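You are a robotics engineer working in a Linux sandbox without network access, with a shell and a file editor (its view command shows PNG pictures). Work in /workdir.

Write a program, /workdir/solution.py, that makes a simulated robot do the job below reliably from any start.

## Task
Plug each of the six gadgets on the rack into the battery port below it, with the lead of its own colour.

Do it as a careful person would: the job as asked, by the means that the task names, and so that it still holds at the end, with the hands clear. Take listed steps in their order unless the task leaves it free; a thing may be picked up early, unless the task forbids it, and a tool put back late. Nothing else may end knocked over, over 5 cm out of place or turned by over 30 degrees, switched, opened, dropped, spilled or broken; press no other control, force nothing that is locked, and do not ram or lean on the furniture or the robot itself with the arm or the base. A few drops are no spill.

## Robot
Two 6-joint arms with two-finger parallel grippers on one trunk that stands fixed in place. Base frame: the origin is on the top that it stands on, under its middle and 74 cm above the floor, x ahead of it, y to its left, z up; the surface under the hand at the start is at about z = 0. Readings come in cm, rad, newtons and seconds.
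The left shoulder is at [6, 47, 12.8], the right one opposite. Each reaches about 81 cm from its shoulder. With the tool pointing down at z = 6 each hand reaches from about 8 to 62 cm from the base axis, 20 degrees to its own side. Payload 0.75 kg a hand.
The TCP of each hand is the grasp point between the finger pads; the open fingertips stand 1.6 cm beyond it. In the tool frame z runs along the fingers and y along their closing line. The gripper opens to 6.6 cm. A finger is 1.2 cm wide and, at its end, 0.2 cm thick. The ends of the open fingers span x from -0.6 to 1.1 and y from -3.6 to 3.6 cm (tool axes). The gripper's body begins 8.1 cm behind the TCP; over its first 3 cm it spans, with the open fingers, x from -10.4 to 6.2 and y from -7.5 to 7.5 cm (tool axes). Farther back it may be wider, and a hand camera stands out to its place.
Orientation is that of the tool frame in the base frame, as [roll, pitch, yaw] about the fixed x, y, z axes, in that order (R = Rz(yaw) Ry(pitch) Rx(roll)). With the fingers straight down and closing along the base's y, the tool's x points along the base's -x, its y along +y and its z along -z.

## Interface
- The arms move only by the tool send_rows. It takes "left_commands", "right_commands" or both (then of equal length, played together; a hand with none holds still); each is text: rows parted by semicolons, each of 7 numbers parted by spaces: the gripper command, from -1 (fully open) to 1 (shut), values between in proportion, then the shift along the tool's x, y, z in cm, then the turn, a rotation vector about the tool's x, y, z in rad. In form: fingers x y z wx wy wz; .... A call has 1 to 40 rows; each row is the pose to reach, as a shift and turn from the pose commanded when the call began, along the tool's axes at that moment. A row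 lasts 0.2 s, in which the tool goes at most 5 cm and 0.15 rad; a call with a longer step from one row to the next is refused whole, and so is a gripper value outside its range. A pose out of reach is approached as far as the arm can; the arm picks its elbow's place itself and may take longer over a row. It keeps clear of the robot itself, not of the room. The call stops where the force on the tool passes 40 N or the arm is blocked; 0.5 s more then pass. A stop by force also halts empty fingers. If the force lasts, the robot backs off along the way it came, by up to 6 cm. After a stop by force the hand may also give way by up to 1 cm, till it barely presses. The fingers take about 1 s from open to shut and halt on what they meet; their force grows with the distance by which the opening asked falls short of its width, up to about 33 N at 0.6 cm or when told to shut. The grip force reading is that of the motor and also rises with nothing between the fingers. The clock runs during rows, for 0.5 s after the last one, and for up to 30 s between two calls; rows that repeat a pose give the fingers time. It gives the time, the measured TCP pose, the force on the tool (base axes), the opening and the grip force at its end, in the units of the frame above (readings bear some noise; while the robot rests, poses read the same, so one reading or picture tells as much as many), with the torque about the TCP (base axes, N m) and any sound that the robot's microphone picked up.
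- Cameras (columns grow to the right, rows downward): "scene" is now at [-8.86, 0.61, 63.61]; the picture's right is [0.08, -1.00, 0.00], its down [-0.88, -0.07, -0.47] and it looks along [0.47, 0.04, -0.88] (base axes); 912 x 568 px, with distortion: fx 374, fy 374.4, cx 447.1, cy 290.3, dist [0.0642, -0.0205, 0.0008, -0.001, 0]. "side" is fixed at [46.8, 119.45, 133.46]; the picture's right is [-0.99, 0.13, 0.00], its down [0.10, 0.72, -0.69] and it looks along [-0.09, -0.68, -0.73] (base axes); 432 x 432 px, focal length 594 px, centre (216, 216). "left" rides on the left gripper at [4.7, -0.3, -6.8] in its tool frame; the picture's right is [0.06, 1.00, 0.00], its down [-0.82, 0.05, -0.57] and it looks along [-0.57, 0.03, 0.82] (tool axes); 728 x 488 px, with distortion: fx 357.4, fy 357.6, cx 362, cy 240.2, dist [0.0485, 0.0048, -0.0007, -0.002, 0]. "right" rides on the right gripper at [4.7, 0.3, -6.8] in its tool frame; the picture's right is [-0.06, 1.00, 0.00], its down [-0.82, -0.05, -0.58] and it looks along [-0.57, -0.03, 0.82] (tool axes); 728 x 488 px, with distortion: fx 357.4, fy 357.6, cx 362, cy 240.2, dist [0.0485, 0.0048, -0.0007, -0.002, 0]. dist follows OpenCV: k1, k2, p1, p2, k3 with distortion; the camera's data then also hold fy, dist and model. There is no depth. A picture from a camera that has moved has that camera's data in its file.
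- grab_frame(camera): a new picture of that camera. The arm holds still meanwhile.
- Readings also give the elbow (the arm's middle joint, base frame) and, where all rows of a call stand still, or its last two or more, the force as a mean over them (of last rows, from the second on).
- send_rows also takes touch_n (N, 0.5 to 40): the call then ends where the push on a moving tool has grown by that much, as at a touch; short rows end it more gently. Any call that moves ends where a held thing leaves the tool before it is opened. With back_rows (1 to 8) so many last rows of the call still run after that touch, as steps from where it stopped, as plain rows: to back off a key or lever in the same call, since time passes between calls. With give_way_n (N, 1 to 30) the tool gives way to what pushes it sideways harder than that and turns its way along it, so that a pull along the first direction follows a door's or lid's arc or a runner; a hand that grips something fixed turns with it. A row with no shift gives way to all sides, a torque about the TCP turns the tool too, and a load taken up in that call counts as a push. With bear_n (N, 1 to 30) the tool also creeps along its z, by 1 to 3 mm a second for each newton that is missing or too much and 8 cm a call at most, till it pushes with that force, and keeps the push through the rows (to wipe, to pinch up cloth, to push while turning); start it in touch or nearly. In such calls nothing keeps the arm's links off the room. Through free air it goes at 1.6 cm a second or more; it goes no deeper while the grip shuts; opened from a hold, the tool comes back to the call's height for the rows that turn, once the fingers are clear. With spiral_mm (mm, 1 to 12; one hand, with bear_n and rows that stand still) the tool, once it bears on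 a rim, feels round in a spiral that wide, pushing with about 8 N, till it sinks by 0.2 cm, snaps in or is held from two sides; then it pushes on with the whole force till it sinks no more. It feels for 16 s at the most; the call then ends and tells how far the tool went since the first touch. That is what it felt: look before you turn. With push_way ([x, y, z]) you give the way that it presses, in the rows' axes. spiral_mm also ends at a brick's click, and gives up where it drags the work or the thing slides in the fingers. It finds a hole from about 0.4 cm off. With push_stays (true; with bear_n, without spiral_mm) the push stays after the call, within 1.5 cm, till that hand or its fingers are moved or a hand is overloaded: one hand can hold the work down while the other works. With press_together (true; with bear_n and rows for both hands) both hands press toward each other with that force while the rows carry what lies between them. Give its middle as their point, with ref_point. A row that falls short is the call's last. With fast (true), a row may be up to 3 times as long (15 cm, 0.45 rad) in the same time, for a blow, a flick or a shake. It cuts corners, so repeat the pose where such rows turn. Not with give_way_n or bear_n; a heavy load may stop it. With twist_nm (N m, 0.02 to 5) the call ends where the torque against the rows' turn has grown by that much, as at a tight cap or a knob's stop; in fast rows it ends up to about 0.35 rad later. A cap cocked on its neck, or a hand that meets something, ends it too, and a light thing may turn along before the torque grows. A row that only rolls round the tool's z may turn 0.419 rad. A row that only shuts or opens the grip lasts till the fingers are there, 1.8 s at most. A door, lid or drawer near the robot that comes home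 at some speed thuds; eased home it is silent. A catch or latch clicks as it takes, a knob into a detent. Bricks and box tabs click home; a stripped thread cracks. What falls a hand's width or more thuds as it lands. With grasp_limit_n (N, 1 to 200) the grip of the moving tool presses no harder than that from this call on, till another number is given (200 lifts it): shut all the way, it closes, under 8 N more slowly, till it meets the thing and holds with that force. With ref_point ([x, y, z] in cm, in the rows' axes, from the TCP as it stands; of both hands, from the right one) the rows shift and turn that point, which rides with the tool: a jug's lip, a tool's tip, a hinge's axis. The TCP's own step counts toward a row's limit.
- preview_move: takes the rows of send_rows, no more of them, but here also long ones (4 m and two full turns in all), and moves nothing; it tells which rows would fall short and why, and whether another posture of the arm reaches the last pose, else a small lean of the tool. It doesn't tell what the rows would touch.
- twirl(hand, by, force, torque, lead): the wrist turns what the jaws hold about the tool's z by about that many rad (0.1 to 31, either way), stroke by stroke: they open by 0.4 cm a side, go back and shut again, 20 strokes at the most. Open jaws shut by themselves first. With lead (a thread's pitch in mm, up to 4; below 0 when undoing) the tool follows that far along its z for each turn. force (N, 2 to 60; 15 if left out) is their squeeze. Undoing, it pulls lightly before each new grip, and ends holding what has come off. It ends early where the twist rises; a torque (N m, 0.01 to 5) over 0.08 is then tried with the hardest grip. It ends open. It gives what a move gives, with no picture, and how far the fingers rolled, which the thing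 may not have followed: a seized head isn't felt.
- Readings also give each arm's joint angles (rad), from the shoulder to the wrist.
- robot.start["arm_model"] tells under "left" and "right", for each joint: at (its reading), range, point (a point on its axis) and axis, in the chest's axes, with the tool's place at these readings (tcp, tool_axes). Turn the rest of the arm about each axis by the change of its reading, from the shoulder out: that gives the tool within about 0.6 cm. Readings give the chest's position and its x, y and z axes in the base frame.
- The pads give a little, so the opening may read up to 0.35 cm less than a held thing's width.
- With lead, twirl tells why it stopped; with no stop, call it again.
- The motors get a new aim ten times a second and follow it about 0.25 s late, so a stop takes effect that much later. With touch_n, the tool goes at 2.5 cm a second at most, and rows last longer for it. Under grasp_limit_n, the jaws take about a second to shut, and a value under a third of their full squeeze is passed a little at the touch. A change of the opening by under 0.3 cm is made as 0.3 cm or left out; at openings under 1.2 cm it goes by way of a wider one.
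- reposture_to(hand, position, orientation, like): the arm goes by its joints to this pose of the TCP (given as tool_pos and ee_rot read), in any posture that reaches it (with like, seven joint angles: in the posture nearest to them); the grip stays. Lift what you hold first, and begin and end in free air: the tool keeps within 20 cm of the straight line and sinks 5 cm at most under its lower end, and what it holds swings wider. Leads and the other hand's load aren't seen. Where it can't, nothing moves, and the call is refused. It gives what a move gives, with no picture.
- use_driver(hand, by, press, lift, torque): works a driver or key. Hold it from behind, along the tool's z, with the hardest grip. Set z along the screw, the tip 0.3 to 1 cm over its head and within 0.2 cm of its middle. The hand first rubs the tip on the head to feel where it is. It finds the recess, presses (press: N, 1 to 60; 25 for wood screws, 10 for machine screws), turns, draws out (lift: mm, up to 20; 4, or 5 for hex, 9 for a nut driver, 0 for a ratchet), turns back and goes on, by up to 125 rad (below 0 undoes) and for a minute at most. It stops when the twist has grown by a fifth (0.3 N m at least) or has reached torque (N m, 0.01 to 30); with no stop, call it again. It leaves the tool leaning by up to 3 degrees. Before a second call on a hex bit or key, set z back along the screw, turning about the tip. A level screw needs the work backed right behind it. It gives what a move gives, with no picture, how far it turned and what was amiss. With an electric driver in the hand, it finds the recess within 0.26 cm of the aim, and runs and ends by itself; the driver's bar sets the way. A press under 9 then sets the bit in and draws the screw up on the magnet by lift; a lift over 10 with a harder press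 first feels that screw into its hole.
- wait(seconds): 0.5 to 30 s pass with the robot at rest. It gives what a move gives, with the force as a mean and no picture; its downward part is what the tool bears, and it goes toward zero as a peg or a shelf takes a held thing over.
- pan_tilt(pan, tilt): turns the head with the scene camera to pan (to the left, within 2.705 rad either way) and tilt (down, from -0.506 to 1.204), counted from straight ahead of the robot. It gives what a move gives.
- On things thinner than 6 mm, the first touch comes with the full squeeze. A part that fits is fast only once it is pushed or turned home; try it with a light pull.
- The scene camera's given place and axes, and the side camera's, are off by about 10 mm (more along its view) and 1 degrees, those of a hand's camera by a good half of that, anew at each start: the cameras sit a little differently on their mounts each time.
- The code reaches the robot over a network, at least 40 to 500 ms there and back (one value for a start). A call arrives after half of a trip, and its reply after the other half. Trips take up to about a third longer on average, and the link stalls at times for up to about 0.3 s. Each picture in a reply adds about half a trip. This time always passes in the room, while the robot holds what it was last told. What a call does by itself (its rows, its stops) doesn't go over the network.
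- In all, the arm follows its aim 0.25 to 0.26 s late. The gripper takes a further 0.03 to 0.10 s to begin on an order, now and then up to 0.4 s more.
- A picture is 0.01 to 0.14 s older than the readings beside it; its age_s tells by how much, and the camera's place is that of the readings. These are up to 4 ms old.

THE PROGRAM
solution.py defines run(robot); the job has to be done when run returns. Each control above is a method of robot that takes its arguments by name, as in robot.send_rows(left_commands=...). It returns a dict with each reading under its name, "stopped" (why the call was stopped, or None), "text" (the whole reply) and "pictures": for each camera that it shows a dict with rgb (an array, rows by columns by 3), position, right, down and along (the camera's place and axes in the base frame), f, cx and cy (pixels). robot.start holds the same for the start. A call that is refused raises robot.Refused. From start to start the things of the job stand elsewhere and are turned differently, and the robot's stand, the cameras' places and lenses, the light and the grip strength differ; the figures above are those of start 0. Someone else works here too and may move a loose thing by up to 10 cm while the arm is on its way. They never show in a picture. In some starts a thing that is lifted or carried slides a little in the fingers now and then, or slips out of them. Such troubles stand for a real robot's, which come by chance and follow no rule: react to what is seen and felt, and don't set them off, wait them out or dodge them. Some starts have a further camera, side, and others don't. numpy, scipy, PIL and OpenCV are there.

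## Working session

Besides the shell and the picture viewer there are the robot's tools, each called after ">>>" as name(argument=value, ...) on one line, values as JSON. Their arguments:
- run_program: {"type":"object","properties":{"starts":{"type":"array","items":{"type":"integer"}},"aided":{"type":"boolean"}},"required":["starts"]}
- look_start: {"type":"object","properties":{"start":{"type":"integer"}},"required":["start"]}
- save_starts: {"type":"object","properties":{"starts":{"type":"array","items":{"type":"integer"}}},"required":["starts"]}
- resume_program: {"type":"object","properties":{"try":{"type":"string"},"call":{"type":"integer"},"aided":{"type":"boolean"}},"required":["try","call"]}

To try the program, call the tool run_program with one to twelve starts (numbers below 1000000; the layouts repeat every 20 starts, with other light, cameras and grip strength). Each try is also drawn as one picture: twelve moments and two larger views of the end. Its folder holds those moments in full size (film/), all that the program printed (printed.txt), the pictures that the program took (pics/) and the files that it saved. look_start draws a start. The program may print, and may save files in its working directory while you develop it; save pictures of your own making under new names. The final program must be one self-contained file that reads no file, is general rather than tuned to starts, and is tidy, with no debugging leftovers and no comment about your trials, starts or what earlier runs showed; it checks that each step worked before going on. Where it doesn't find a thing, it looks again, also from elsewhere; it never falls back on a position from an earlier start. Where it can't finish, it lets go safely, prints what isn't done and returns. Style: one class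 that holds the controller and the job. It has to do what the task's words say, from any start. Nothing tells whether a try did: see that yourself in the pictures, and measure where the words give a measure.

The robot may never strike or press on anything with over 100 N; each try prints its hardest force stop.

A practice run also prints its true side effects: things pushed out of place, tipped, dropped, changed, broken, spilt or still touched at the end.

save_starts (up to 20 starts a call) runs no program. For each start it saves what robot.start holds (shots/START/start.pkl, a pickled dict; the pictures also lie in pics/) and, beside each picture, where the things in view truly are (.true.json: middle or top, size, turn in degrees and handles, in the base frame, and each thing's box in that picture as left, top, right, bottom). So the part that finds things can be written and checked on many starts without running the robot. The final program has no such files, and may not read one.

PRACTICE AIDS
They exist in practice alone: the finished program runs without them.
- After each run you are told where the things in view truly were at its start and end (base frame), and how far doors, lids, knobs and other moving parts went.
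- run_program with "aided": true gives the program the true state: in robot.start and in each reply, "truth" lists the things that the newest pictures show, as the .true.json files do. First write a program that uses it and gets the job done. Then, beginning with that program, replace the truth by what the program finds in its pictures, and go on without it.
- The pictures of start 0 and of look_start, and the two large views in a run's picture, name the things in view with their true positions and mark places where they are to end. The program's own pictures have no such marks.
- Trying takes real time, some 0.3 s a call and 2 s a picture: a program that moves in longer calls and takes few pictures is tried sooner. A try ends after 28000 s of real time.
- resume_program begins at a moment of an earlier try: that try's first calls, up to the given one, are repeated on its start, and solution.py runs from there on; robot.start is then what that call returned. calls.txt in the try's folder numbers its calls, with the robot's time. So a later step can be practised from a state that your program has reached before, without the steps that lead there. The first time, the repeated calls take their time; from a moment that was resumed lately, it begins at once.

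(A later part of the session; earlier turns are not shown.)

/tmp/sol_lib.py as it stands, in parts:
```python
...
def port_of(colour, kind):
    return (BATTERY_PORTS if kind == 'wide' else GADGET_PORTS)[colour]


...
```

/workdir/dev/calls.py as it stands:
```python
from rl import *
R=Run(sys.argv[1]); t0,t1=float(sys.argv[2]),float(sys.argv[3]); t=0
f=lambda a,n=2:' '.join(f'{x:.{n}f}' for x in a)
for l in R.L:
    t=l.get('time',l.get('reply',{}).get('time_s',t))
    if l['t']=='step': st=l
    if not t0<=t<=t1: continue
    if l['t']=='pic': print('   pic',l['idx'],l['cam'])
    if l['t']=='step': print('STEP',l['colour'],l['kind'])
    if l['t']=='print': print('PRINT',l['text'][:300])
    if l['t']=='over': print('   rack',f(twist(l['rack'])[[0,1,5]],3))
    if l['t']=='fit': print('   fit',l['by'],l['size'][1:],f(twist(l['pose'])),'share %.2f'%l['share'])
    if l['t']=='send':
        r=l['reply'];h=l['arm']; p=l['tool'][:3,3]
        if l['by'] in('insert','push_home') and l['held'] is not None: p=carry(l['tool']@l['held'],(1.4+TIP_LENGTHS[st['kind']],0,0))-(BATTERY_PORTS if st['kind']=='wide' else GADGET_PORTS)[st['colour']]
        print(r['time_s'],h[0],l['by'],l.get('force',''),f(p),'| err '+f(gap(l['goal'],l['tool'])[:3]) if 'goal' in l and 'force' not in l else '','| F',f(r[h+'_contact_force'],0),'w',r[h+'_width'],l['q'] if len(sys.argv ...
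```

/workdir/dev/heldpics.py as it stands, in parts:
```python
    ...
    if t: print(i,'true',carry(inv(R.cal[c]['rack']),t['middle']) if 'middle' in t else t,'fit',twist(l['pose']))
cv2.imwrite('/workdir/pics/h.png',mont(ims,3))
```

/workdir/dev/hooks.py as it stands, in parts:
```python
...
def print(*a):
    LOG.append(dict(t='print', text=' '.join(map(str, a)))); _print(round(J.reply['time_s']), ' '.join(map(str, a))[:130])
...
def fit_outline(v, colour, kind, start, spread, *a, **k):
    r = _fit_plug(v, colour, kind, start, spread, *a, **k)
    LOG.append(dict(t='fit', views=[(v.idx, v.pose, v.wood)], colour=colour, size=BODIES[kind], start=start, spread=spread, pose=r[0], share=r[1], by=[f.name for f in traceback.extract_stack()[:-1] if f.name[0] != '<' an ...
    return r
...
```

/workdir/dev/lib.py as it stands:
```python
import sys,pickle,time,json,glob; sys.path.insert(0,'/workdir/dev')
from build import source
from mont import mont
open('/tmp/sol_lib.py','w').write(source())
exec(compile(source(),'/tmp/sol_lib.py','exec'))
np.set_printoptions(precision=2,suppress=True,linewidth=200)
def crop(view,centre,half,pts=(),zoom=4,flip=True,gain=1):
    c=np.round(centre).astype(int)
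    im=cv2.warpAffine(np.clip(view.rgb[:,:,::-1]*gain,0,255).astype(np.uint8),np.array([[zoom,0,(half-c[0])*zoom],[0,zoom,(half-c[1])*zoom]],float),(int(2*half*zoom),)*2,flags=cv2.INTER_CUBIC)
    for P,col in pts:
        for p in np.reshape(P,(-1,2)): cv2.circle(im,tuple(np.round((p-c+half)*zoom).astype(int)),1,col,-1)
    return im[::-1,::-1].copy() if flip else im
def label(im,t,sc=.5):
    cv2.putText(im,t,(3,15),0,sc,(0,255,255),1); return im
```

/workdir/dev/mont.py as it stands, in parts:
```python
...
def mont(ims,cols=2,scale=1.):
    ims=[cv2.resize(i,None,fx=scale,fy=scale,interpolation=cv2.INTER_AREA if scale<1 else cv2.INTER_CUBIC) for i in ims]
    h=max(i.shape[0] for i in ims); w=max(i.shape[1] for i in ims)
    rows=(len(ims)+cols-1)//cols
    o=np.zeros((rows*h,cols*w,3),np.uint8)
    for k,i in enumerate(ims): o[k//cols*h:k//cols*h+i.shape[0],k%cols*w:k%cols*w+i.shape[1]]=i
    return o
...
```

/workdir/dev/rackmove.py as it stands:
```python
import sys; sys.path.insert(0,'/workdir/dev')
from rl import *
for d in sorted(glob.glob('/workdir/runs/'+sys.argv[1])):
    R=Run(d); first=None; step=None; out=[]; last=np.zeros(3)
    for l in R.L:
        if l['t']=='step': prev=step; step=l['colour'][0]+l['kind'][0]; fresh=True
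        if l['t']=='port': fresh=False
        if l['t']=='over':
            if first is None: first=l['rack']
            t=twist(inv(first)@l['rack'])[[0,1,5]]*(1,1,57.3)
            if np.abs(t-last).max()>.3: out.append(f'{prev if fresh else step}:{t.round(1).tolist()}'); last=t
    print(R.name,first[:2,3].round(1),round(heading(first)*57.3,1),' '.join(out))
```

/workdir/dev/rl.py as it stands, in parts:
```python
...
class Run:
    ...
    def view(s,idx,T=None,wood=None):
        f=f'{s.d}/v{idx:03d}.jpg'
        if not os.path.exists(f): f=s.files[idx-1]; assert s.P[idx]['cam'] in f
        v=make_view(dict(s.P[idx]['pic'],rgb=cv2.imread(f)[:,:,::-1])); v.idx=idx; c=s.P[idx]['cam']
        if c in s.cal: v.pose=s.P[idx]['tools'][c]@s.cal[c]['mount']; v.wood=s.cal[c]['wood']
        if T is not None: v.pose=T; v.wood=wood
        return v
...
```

```bash
cd /workdir && sed -i "s/f.name != 'fit_plug'\]/f.name not in ('fit_plug', 'fit')]/" dev/hooks.py; sed -i "s/    if l\['t'\]=='fit': print/    if l['t']=='fit' and l['share']>.5 and l['spread']!=SLID_SPREAD: print/" dev/calls.py; echo 80; python3 dev/calls.py 020_start80 657 716 | cut -c1-130; echo 82;  python3 dev/calls.py 020_start82 871 887 | cut -c1-130; echo 89; python3 dev/calls.py 020_start89 638 651 | cut -c1-130;  python3 dev/calls.py 020_start89 692 756 | cut -c1-130; python3 dev/rackmove.py '020*'
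```

```text
80
658.4 l let_go  -5.83 1.71 31.94  | F 0 -1 2 w 2.81   
STEP blue wide
661.7 l park  -6.81 47.51 24.30 | err 0.09 0.09 0.09 | F 0 0 2 w 2.81   
   pic 79 scene
   rack 34.588 0.749 -0.031
668.6 l hover  -8.47 -2.13 13.43 | err -0.18 0.07 0.78 | F 4 -8 2 w 6.6   
   pic 80 left
   fit hover (1.7, 1.2) -12.17 1.07 0.30 0.04 -0.02 -1.29 share 0.51
   fit hover (1.7, 1.2) -12.15 1.10 0.12 0.04 -0.02 -1.28 share 0.57
   fit hover (1.7, 1.2) -12.14 1.12 -0.01 0.04 -0.03 -1.28 share 0.58
   fit hover (1.4, 1.2) -12.17 1.05 0.57 0.00 0.01 -1.39 share 0.85
   fit hover (1.7, 1.2) -6.81 -2.23 0.58 -0.01 0.00 -0.48 share 0.81
   fit hover (1.7, 1.2) -6.80 -2.23 0.56 -0.02 0.00 -0.48 share 0.80
672.1 l pick  -7.19 -1.95 3.95 | err 0.02 0.06 -0.02 | F -1 1 1 w 2.81   
   pic 81 left
   fit pick (1.7, 1.2) -6.87 -2.19 0.56 -0.01 0.02 -0.45 share 0.80
   fit pick (1.7, 1.2) -6.88 -2.19 0.57 -0.00 0.03 -0.45 share 0.81
674.1 l pick  -6.87 -2.05 2.27 | err 0.06 0.12 -0.22 | F -1 3 1 w 2.81   
675.2 l pick  -6.96 -2.21 1.99 | err -0.03 -0.04 -0.00 | F -3 7 0 w 2.81   
676.5 l pick  -6.95 -2.29 2.00  | F -2 4 2 w 1.58   
678.0 l pick  -7.24 -1.91 4.75 | err 0.24 0.11 -0.19 | F 0 -3 -5 w 1.62   
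   pic 82 left
   fit fit (1.7, 1.2) -7.02 -2.01 3.23 -0.01 0.00 -0.46 share 0.71
   fit fit (1.7, 1.2) -7.01 -2.01 3.22 -0.01 -0.01 -0.46 share 0.72
682.2 l lift_lead  -8.85 -2.81 22.26  | F 2 -3 1 w 1.68  pop, thud stopped in row 16 (left hand): the force on the tool passed its
PRINT blue wide plug: stopped in row 16 (left hand): the force on the tool passed its limit at 40 N (the readings are from after t
686.7 l lay_lead  -6.17 -5.48 44.07 | err 0.06 0.42 0.55 | F 4 -8 4 w 1.72   
694.7 l lay_lead  -7.63 -4.32 3.42 | err -1.40 -0.92 1.00 | F -8 8 6 w 1.72   
696.0 l let_go  -7.11 -4.00 3.15  | F -4 6 2 w 2.81   
698.3 l let_go  -9.34 -3.70 16.34 | err -0.03 0.05 0.53 | F 1 -2 -3 w 2.81   
STEP blue wide
702.0 l park  -6.93 47.57 24.33 | err -0.04 0.15 0.12 | F -4 -0 -4 w 2.81   
   pic 83 scene
   rack 29.112 1.618 -0.061
710.1 l hover  -11.43 -6.87 13.78 | err -0.14 -0.07 1.13 | F 2 -4 2 w 6.6   
   pic 84 left
712.4 l hover  -5.13 -4.83 12.12 | err -0.04 0.17 -0.52 | F 1 -2 2 w 6.6   
   pic 85 left
714.8 l hover  -15.00 -6.18 12.65 | err -0.11 0.02 0.00 | F 3 -14 2 w 6.6   
   pic 86 left
   fit hover (1.7, 1.2) -9.66 -6.93 0.13 -0.01 0.00 -0.33 share 0.62
   fit hover (1.7, 1.2) -9.50 -6.96 -0.19 -0.03 0.00 -0.34 share 0.62
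   fit hover (1.4, 1.2) -9.87 -6.94 0.47 0.02 -0.00 -0.36 share 0.86
PRINT blue wide plug: it is not to be seen
82
871.0 l lay_lead  -4.74 15.64 35.39  | F -4 11 -9 w 0.0   
PRINT orange wide plug: DROP at [-5. 16. 35.]
872.4 l let_go  -4.74 15.64 35.39  | F 1 0 2 w 2.8   
STEP orange wide
875.6 l park  -1.56 61.51 24.02 | err -0.18 0.28 0.06 | F -0 1 3 w 2.8   
   pic 108 scene
   rack 35.364 -12.605 0.059
882.2 l hover  -6.11 12.99 12.90 | err -0.22 -0.01 0.25 | F 0 -2 3 w 6.6   
   pic 109 left
   fit hover (1.7, 1.2) -3.95 13.20 -0.38 0.15 -0.03 -0.58 share 0.60
   fit hover (1.7, 1.2) -3.83 13.17 -0.72 0.22 -0.05 -0.58 share 0.70
   fit hover (1.7, 1.2) -3.76 13.15 -0.92 0.26 -0.06 -0.57 share 0.73
   fit hover (1.7, 1.2) -3.67 13.15 -1.12 0.21 -0.04 -0.59 share 0.72
   fit hover (1.3, 1.2) -4.40 13.18 0.77 0.00 0.00 -0.57 share 0.89
884.3 l hover  -13.18 17.11 12.75 | err 0.11 -0.09 0.10 | F 1 -1 3 w 6.6   
   pic 110 left
   fit hover (1.7, 1.2) -3.61 12.86 0.11 0.05 -0.00 -0.48 share 0.67
   fit hover (1.7, 1.2) -3.38 12.77 -0.18 0.08 -0.02 -0.48 share 0.69
   fit hover (1.7, 1.2) -3.17 12.69 -0.45 0.12 -0.03 -0.49 share 0.69
   fit hover (1.3, 1.2) -4.10 12.97 0.66 -0.01 0.00 -0.56 share 0.88
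   fit hover (1.7, 1.2) -11.35 17.29 0.24 0.02 -0.01 -1.20 share 0.57
   fit hover (1.7, 1.2) -11.29 17.27 0.01 0.06 -0.02 -1.21 share 0.57
   fit hover (1.3, 1.2) -11.57 17.26 0.49 0.04 -0.01 -1.25 share 0.93
886.2 l hover  -8.66 15.73 12.47 | err 0.04 0.33 -0.18 | F 1 -2 2 w 6.6   
   pic 111 left
   fit hover (1.7, 1.2) -3.93 12.97 0.13 0.06 -0.01 -0.58 share 0.60
   fit hover (1.7, 1.2) -3.72 12.91 -0.24 0.11 -0.03 -0.56 share 0.60
   fit hover (1.3, 1.2) -4.23 13.07 0.65 0.00 -0.00 -0.57 share 0.88
   fit hover (1.3, 1.2) -11.63 17.59 0.22 0.06 -0.04 -1.26 share 0.56
PRINT orange wide plug: it is not to be seen
89
638.2 r lay_lead  -4.98 -18.50 43.71  | F -2 -2 -4 w 0.0   
PRINT red wide plug: DROP at [ -5. -19.  44.]
639.6 r let_go  -4.99 -18.48 43.73  | F -2 -2 -4 w 2.81   
STEP red wide
642.2 r park  -7.72 -44.99 23.75 | err 0.09 0.18 -0.10 | F 1 1 3 w 2.81   
   pic 83 scene
   rack 33.246 -2.702 0.084
646.6 r hover  -2.84 -23.82 12.80 | err 0.06 -0.02 0.15 | F 1 0 3 w 6.6   
   pic 84 right
   fit hover (1.7, 1.2) -1.72 -23.51 0.36 -0.03 -0.01 -0.84 share 0.73
   fit hover (1.7, 1.2) -1.67 -23.52 0.18 -0.06 -0.03 -0.83 share 0.77
   fit hover (1.7, 1.2) -1.64 -23.51 0.07 -0.09 -0.04 -0.84 share 0.80
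   fit hover (1.7, 1.2) -1.63 -23.51 0.03 -0.12 -0.05 -0.83 share 0.82
   fit hover (1.7, 1.2) -1.63 -23.51 0.02 -0.14 -0.05 -0.83 share 0.83
650.4 r pick  -1.94 -23.97 3.57 | err -0.01 0.01 0.14 | F 0 1 3 w 2.81   
   pic 85 right
   fit pick (1.7, 1.2) -1.77 -23.47 0.52 -0.14 -0.06 -0.85 share 0.51
   fit pick (1.7, 1.2) -1.89 -23.40 0.72 -0.16 -0.06 -0.84 share 0.55
   fit pick (1.7, 1.2) -1.96 -23.36 0.84 -0.16 -0.06 -0.83 share 0.55
PRINT red wide plug: it has moved
692.2 l lay_lead  -4.59 24.56 43.82  | F -0 1 -2 w 0.0   
PRINT orange wide plug: DROP at [-5. 25. 44.]
693.6 l let_go  -4.58 24.57 43.82  | F -1 1 -2 w 2.81   
STEP orange wide
696.2 l park  1.97 51.50 24.13 | err 0.02 0.10 0.11 | F -0 -0 4 w 2.81   
   pic 93 scene
   rack 33.246 -2.702 0.084
702.0 l hover  21.88 23.23 12.28 | err -0.42 0.03 -0.37 | F -9 4 -2 w 6.6   
   pic 94 left
705.6 l hover  -15.32 26.19 12.70 | err -0.03 -0.01 0.05 | F 0 -0 3 w 6.6   
   pic 95 left
   fit hover (1.3, 1.2) -13.64 26.20 0.80 0.03 -0.02 -1.88 share 0.94
707.8 l hover  -20.06 19.97 12.64 | err 0.03 0.17 -0.01 | F 0 -1 3 w 6.6   
   pic 96 left
   fit hover (1.7, 1.2) -18.35 19.57 0.72 -0.01 0.00 -1.69 share 0.93
   fit hover (1.3, 1.2) -13.45 26.29 0.46 0.01 -0.01 -1.88 share 0.85
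713.1 l pick  -18.35 19.95 4.12 | err -0.05 -0.07 0.02 | F 1 -0 3 w 2.81   
   pic 97 left
   fit pick (1.7, 1.2) -18.32 19.73 1.02 0.02 -0.02 -1.71 share 0.86
   fit pick (1.7, 1.2) -18.32 19.75 1.05 0.03 -0.03 -1.71 share 0.87
   fit pick (1.7, 1.2) -18.32 19.46 0.74 0.03 -0.05 -1.65 share 0.65
714.7 l pick  -18.30 19.73 3.08 | err 0.01 -0.09 0.10 | F -0 -1 3 w 2.81   
715.9 l pick  -18.32 19.83 2.37 | err -0.01 0.01 -0.11 | F -0 1 2 w 2.81   
717.2 l pick  -18.32 19.82 2.36  | F -1 -2 2 w 1.58   
718.6 l pick  -18.15 20.35 5.46 | err 0.08 -0.07 0.16 | F 0 -1 -5 w 1.58   
   pic 98 left
   fit fit (1.7, 1.2) -18.20 20.16 4.01 -0.06 -0.05 -1.71 share 0.67
   fit fit (1.7, 1.2) -18.20 20.17 4.03 -0.05 -0.05 -1.71 share 0.64
PRINT orange wide plug: it has slid in the fingers
720.2 l put_down  -18.30 19.84 2.92 | err 0.02 0.03 0.14 | F 1 -1 3 w 1.58   
721.4 l let_go  -18.31 19.93 2.83  | F 0 -1 4 w 2.78   
723.6 l let_go  -18.13 22.21 16.02 | err -0.07 -0.03 0.22 | F 1 -1 -4 w 2.78   
STEP orange wide
727.7 l park  1.89 51.41 24.13 | err -0.06 0.01 0.11 | F -4 -0 -4 w 2.78   
   pic 99 scene
   rack 33.246 -2.702 0.084
732.3 l hover  22.32 23.33 12.70 | err 0.02 0.13 0.05 | F 1 0 2 w 6.58   
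   pic 100 left
735.9 l hover  -15.45 26.12 12.93 | err -0.16 -0.08 0.28 | F 2 0 3 w 6.58   
   pic 101 left
   fit hover (1.7, 1.2) -13.34 26.22 -0.05 0.09 -0.11 -1.95 share 0.51
   fit hover (1.7, 1.2) -13.25 26.21 -0.48 0.12 -0.18 -1.88 share 0.66
   fit hover (1.7, 1.2) -13.12 26.20 -0.84 0.16 -0.26 -1.90 share 0.72
   fit hover (1.7, 1.2) -13.04 26.19 -1.02 0.17 -0.32 -1.88 share 0.78
   fit hover (1.7, 1.2) -12.91 26.16 -1.40 0.16 -0.33 -1.88 share 0.74
   fit hover (1.3, 1.2) -13.62 26.23 0.80 0.03 -0.01 -1.88 share 0.95
738.2 l hover  -20.05 19.70 12.76 | err -0.15 0.10 0.11 | F 0 -1 4 w 6.58   
   pic 102 left
   fit hover (1.7, 1.2) -18.28 19.55 0.64 -0.03 -0.01 -1.64 share 0.88
   fit hover (1.7, 1.2) -18.29 19.54 0.66 -0.05 -0.01 -1.64 share 0.90
   fit hover (1.7, 1.2) -18.29 19.54 0.67 -0.08 -0.02 -1.65 share 0.91
   fit hover (1.3, 1.2) -13.45 26.30 0.47 0.00 -0.01 -1.88 share 0.85
743.4 l pick  -18.40 19.94 4.07 | err -0.14 -0.06 0.02 | F -0 -2 3 w 2.78   
   pic 103 left
   fit pick (1.7, 1.2) -18.32 19.05 0.36 -0.07 -0.04 -1.67 share 0.67
   fit pick (1.7, 1.2) -18.28 18.72 0.02 -0.08 -0.05 -1.69 share 0.67
745.2 l pick  -18.27 19.14 2.41 | err 0.04 0.02 0.14 | F -1 5 2 w 2.78   
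746.4 l pick  -18.28 19.09 1.77 | err 0.03 -0.03 -0.01 | F 1 2 7 w 2.78   
747.6 l pick  -17.97 19.01 1.77  | F 2 2 7 w 1.58   
749.0 l pick  -17.80 19.54 4.95 | err 0.12 -0.08 0.24 | F -0 -1 -5 w 1.58   
   pic 104 left
   fit fit (1.7, 1.2) -17.75 19.96 3.85 -0.14 -0.14 -1.67 share 0.66
   fit fit (1.7, 1.2) -17.74 19.95 3.85 -0.15 -0.14 -1.67 share 0.69
755.5 l lift_lead  -22.35 20.06 43.18 | err -0.21 0.11 0.17 | F 0 1 -4 w 1.58   
020_80 [34.6  0.7] -1.8 bw:[-5.5, 0.7, -1.7] ow:[-4.5, 1.0, -4.0]
020_81 [30.9  3. ] -0.0 
020_82 [ 35.4 -12.6] 3.4 
020_83 [30.3  1.7] 0.7 
020_85 [34.2 -1.8] -0.2 
020_86 [27.2  8. ] 1.6 
020_87 [37.9 -2.2] -4.1 
020_88 [34.9 -1.4] 2.7 
020_89 [33.2 -2.7] 4.8 
020_90 [31.8 -2.3] 5.7 
020_91 [25.8 -5.6] -3.6 
020_95 [ 29.7 -10.2] -4.6 
```

```bash
cd /workdir/dev && cat > pics.py <<'E'
from rl import *
ims=[]
for a in sys.argv[2:]:
    r,ids=a.split(':'); R=Run(r.replace('_','_start'))
    for i in ids.split(','):
        v=R.view(int(i)); im=v.rgb[:,:,::-1].astype(np.uint8)
        im=im[::-1,::-1].copy() if R.P[int(i)]['cam']!='scene' else cv2.resize(im[170:495,215:700],(728,488),interpolation=cv2.INTER_CUBIC)
        ims.append(label(im,f'{r} {i}',.7))
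cv2.imwrite('/workdir/pics/h.png',mont(ims,3,float(sys.argv[1])))
E
python3 pics.py 0.7 020_80:80,81 020_82:109 020_89:84,85,97 020_95:43,44,45
```

```text
(no output)
```

View /workdir/pics/h.png

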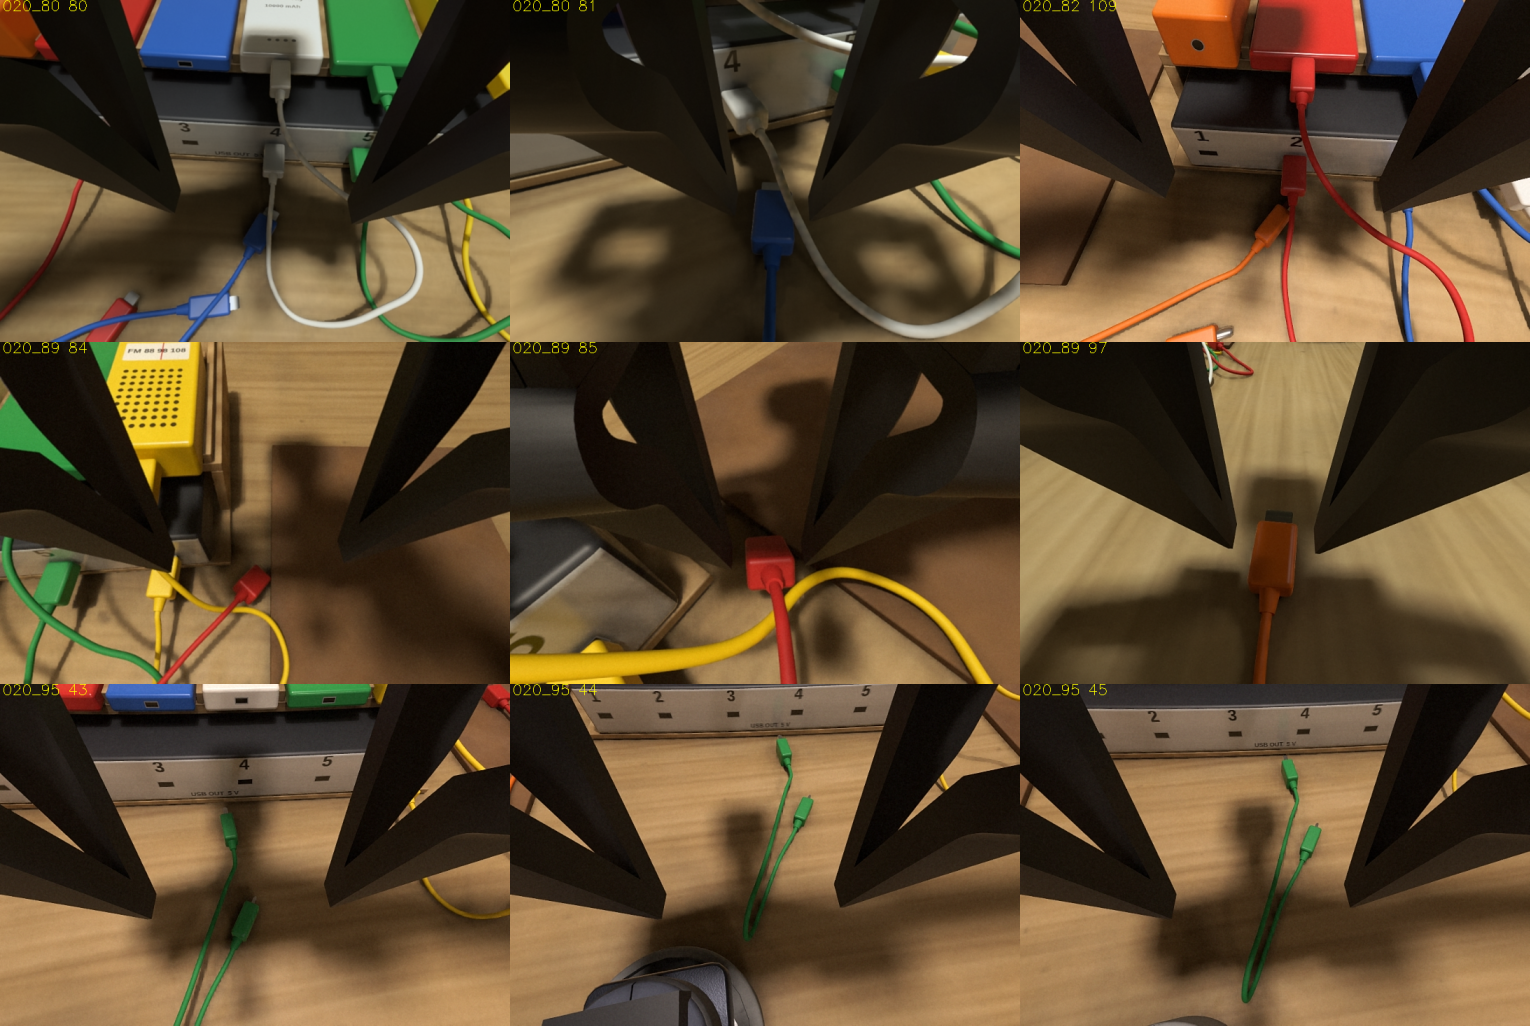

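```bash
cd /workdir && echo 80; python3 dev/calls.py 020_start80 748 776 | cut -c1-120 | grep -v "set_on\|scene"; python3 dev/calls.py 020_start80 870 917 | cut -c1-120 | grep -v "set_on\|scene"; echo 89; python3 dev/calls.py 020_start89 340 352 | cut -c1-130;  python3 dev/calls.py 020_start89 1120 1225 | cut -c1-120 | grep -v "set_on\|scene"; cd dev; python3 - <<'E'
from rl import *
R=Run('020_start80')
for l in R.L:
    if l['t']=='step': s=l
    if l['t']=='port' and s['time']>700: print(s['colour'],s['kind'],l['port']-port_of(s['colour'],s['kind']))
E
```

```text
80
749.7 l pick  -9.69 7.99 4.04 | err 0.02 -0.05 0.06 | F 0 -2 2 w 2.44   
   pic 93 left
   fit pick (1.4, 1.2) -9.37 7.90 0.63 -0.02 0.02 -0.28 share 0.97
751.5 l pick  -9.31 8.00 2.57 | err 0.12 0.09 0.00 | F -0 -2 2 w 2.44   
752.8 l pick  -9.33 8.00 1.90 | err 0.10 0.09 -0.17 | F -1 2 2 w 2.44   
754.1 l pick  -9.35 7.99 1.89  | F -1 4 2 w 1.29   
755.6 l pick  -9.92 8.11 4.74 | err 0.01 -0.03 -0.09 | F 0 -0 -5 w 1.29   
   pic 94 left
   fit fit (1.4, 1.2) -9.84 8.08 3.44 0.01 0.04 -0.27 share 0.96
   fit fit (1.4, 1.2) -9.84 8.08 3.44 0.01 0.04 -0.27 share 0.96
758.9 l connect  -1.24 11.86 9.28 | err -0.00 -0.05 -0.02 | F -3 5 0 w 1.29   
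   rack 29.112 1.618 -0.061
   pic 96 left
   fit fit (1.4, 1.2) -1.15 11.85 8.03 0.00 0.01 -0.00 share 0.87
   fit fit (1.4, 1.2) -1.14 11.85 8.03 0.00 0.01 -0.00 share 0.87
767.2 l push_home 3 0.73 0.23 0.12  | F 2 -2 0 w 1.29   
769.9 l push_home 8 1.15 0.17 0.03  | F -11 4 -3 w 1.29   
771.4 l push_home 0.0 1.14 0.17 0.04  | F -1 3 -1 w 1.29   
773.9 l insert  -2.65 0.06 -0.13 | err -0.05 0.06 -0.00 | F 4 -7 -1 w 1.29   
PRINT red narrow plug: it or the rack gives way
874.0 l lay_lead  -4.49 18.24 4.58 | err 0.04 -0.08 -0.01 | F -2 4 1 w 1.62   
   rack 29.112 1.618 -0.061
   pic 110 left
   fit fit (1.7, 1.2) -4.46 18.22 2.98 0.00 -0.00 -0.01 share 0.90
   fit fit (1.7, 1.2) -4.46 18.22 2.99 0.00 -0.01 -0.01 share 0.90
885.9 l push_home 3 0.84 0.38 0.05  | F 1 -2 0 w 1.62   
888.8 l push_home 8 1.08 0.47 0.09  | F -13 5 -3 w 1.62   
893.5 r hold_rack  1.70 1.65 9.03 | err -0.29 0.03 0.09 | F -2 -2 3 w 0.4   
895.2 r hold_rack  1.73 1.69 8.97 | err -0.26 0.07 1.54 | F -8 -13 24 w 0.36   
898.0 r hold_rack -0.24 1.68 1.69 8.96  | F 2 3 21 w 0.4   
901.0 r hold_rack -8 -2.63 1.68 5.19  | F 1 2 -0 w 0.4   
903.5 l push_home 12 1.09 0.45 0.09  | F -19 5 2 w 1.62   
905.9 l push_home 15 1.10 0.45 0.09  | F -22 6 0 w 1.62   
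908.2 l push_home 18 1.68 0.61 0.20  | F -21 5 -4 w 1.58   
910.1 l push_home 0.0 1.68 0.64 0.21  | F -0 -1 -1 w 1.58   
912.8 r insert -0.24 -3.05 0.34 1.99  | F -0 -0 0 w 0.4   
915.5 l insert  -2.53 0.00 -0.00 | err 0.06 0.00 0.02 | F 4 -6 -1 w 1.58   
PRINT orange wide plug: it or the rack gives way
916.6 r let_go 0.0 -3.05 0.39 1.99  | F -1 -4 -2 w 0.4   
89
340.2 r park  -7.72 -45.11 23.85 | err 0.09 0.07 0.00 | F -4 1 -4 w 2.81   
   pic 46 scene
   rack 33.246 -2.702 0.084
346.0 r hover  -5.77 -15.75 12.71 | err -0.08 -0.15 0.06 | F 1 1 3 w 6.6   
   pic 47 right
   fit hover (1.4, 1.2) -4.18 -15.78 0.40 -0.02 -0.00 0.35 share 0.96
348.9 r pick  -4.71 -15.95 4.08 | err -0.09 -0.01 0.29 | F -3 -2 8 w 2.57   
   pic 48 right
   fit pick (1.4, 1.2) -4.16 -15.71 0.51 -0.01 -0.00 0.34 share 0.96
350.9 r pick  -4.49 -15.41 3.15  | F 1 0 -1 w 2.52   stopped in row 5 (right hand): the force on the tool changed by as muc
PRINT green narrow plug: stopped in row 5 (right hand): the force on the tool changed by as much as was asked; the commanded pose 
1121.2 l push_home 15 0.58 0.11 0.02  | F -18 -2 1 w 1.58   
1124.5 l push_home 18 0.97 0.10 0.05  | F -14 -4 -6 w 1.58  snap 
1126.5 l push_home 0.0 0.97 0.07 0.05  | F 1 1 -7 w 1.58   
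1128.1 r let_go 0.0 1.66 1.84 7.74  | F -2 -3 -1 w 0.19   
1129.9 r let_go  0.58 -0.07 15.81 | err 0.21 -0.14 0.10 | F 1 1 -4 w 0.19   
1133.5 r park  -7.72 -45.12 23.77 | err 0.09 0.06 -0.08 | F -2 0 -4 w 0.19   
1134.7 l let_go  -1.64 18.38 4.37  | F -1 3 -2 w 2.78   
1136.8 l let_go  -4.82 18.31 15.63 | err -0.09 -0.10 0.05 | F 1 -1 -5 w 2.78   
STEP orange round
   rack 33.246 -2.702 0.084
1139.3 l hover  -14.24 15.33 12.61 | err -0.05 0.03 -0.04 | F 0 -0 2 w 6.58   
   pic 132 left
   fit hover (1.3, 1.2) -10.19 16.99 0.56 -0.01 0.00 -0.43 share 0.90
1142.4 l pick  -10.70 17.28 4.13 | err -0.09 0.09 0.18 | F -1 -1 3 w 2.35   
   pic 133 left
   fit pick (1.3, 1.2) -10.23 16.97 0.52 -0.01 0.01 -0.44 share 0.86
   fit pick (1.3, 1.2) -10.23 16.97 0.52 -0.00 0.01 -0.44 share 0.86
1144.2 l pick  -10.19 16.99 2.67 | err 0.10 -0.01 0.22 | F 1 -1 5 w 2.35   
1145.4 l pick  -10.22 17.19 1.88 | err 0.06 0.20 -0.07 | F -1 2 4 w 2.35   
1146.7 l pick  -10.05 17.26 1.88  | F 1 3 5 w 1.22   
1148.1 l pick  -10.68 17.51 4.88 | err -0.09 0.01 0.06 | F 1 -1 -4 w 1.18   
   pic 134 left
1151.2 l connect  -1.15 18.32 10.35 | err -0.08 0.02 -0.01 | F -4 4 -1 w 1.18   
   rack 33.246 -2.702 0.084
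   pic 136 left
1170.1 l push_home 3 0.15 0.07 0.11  | F -7 5 0 w 1.18   
1172.5 l push_home 8 0.51 0.08 0.28  | F -6 -4 2 w 1.18   
1176.9 r hold_rack  1.92 1.65 8.75 | err -0.06 0.02 -0.19 | F -1 -3 2 w 0.19   
1178.3 r hold_rack  1.97 1.69 7.78 | err -0.01 0.06 0.35 | F -1 1 5 w 0.19   
1180.9 r hold_rack -0.24 1.97 1.65 7.78  | F 4 4 22 w 0.19   
1183.7 r hold_rack -8 1.69 1.69 7.73  | F 5 -4 20 w 0.29   
1186.3 l push_home 12 1.95 0.62 0.69  | F -8 -2 2 w 1.2   
1187.7 l push_home 0.0 1.87 0.51 0.67  | F 1 -1 -1 w 1.18   
1190.5 r insert -0.24 1.60 1.60 7.78  | F 2 2 17 w 0.19   
1193.3 l insert  -2.67 -0.03 -0.06 | err -0.07 -0.01 -0.00 | F 5 -6 -0 w 1.18   
PRINT orange round plug: it or the rack gives way
1194.9 r let_go 0.0 1.61 1.63 7.77  | F -1 -2 0 w 0.19   
1196.7 r let_go  0.41 -0.14 15.91 | err 0.01 -0.02 0.19 | F 2 2 -4 w 0.19   
1199.7 l put_down  -12.11 15.47 2.73 | err 0.56 0.17 0.27 | F 2 4 6 w 1.18   
1200.9 l let_go  -12.69 15.36 2.52  | F -0 1 3 w 2.78   
1203.1 l let_go  -15.35 15.40 15.90 | err -0.10 0.06 0.14 | F -1 -2 -4 w 2.78   
STEP orange round
   rack 33.246 -2.702 0.084
1207.4 r park  -7.85 -45.22 23.92 | err -0.04 -0.05 0.07 | F -3 1 -4 w 0.19   
1209.4 l hover  -1.56 18.44 12.81 | err 0.23 0.14 0.16 | F -0 -1 2 w 6.58   
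   pic 138 left
1212.5 l park  1.85 51.21 23.98 | err -0.10 -0.18 -0.05 | F 1 -1 -4 w 6.58   
   rack 33.246 -2.702 0.084
1217.0 l hover  22.37 23.00 12.05 | err -0.13 -0.20 -0.60 | F -11 6 -3 w 6.58   
   pic 140 left
1220.4 l hover  -9.70 18.09 12.64 | err -0.01 -0.11 -0.01 | F 1 -0 3 w 6.58   
   pic 141 left
1222.1 l hover  -5.13 19.05 12.54 | err -0.04 0.05 -0.11 | F -1 0 1 w 6.58   
   pic 142 left
1224.4 l hover  -18.42 20.69 12.77 | err 0.07 0.09 0.12 | F 0 -1 3 w 6.58   
   pic 143 left
   fit hover (1.3, 1.2) -12.68 18.06 0.61 0.00 0.00 -0.66 share 0.52
PRINT orange round plug: it is not to be seen
red narrow [ 0.    0.   -0.13]
red narrow [ 0.    0.   -0.13]
orange wide [ 0.    0.   -0.04]
orange wide [ 0.    0.07 -0.1 ]
orange round [ 0.    0.   -0.06]
```

```bash
cd /workdir/dev && python3 pics.py 0.7 020_89:139,140,133,134,136,143
```

```text
(no output)
```

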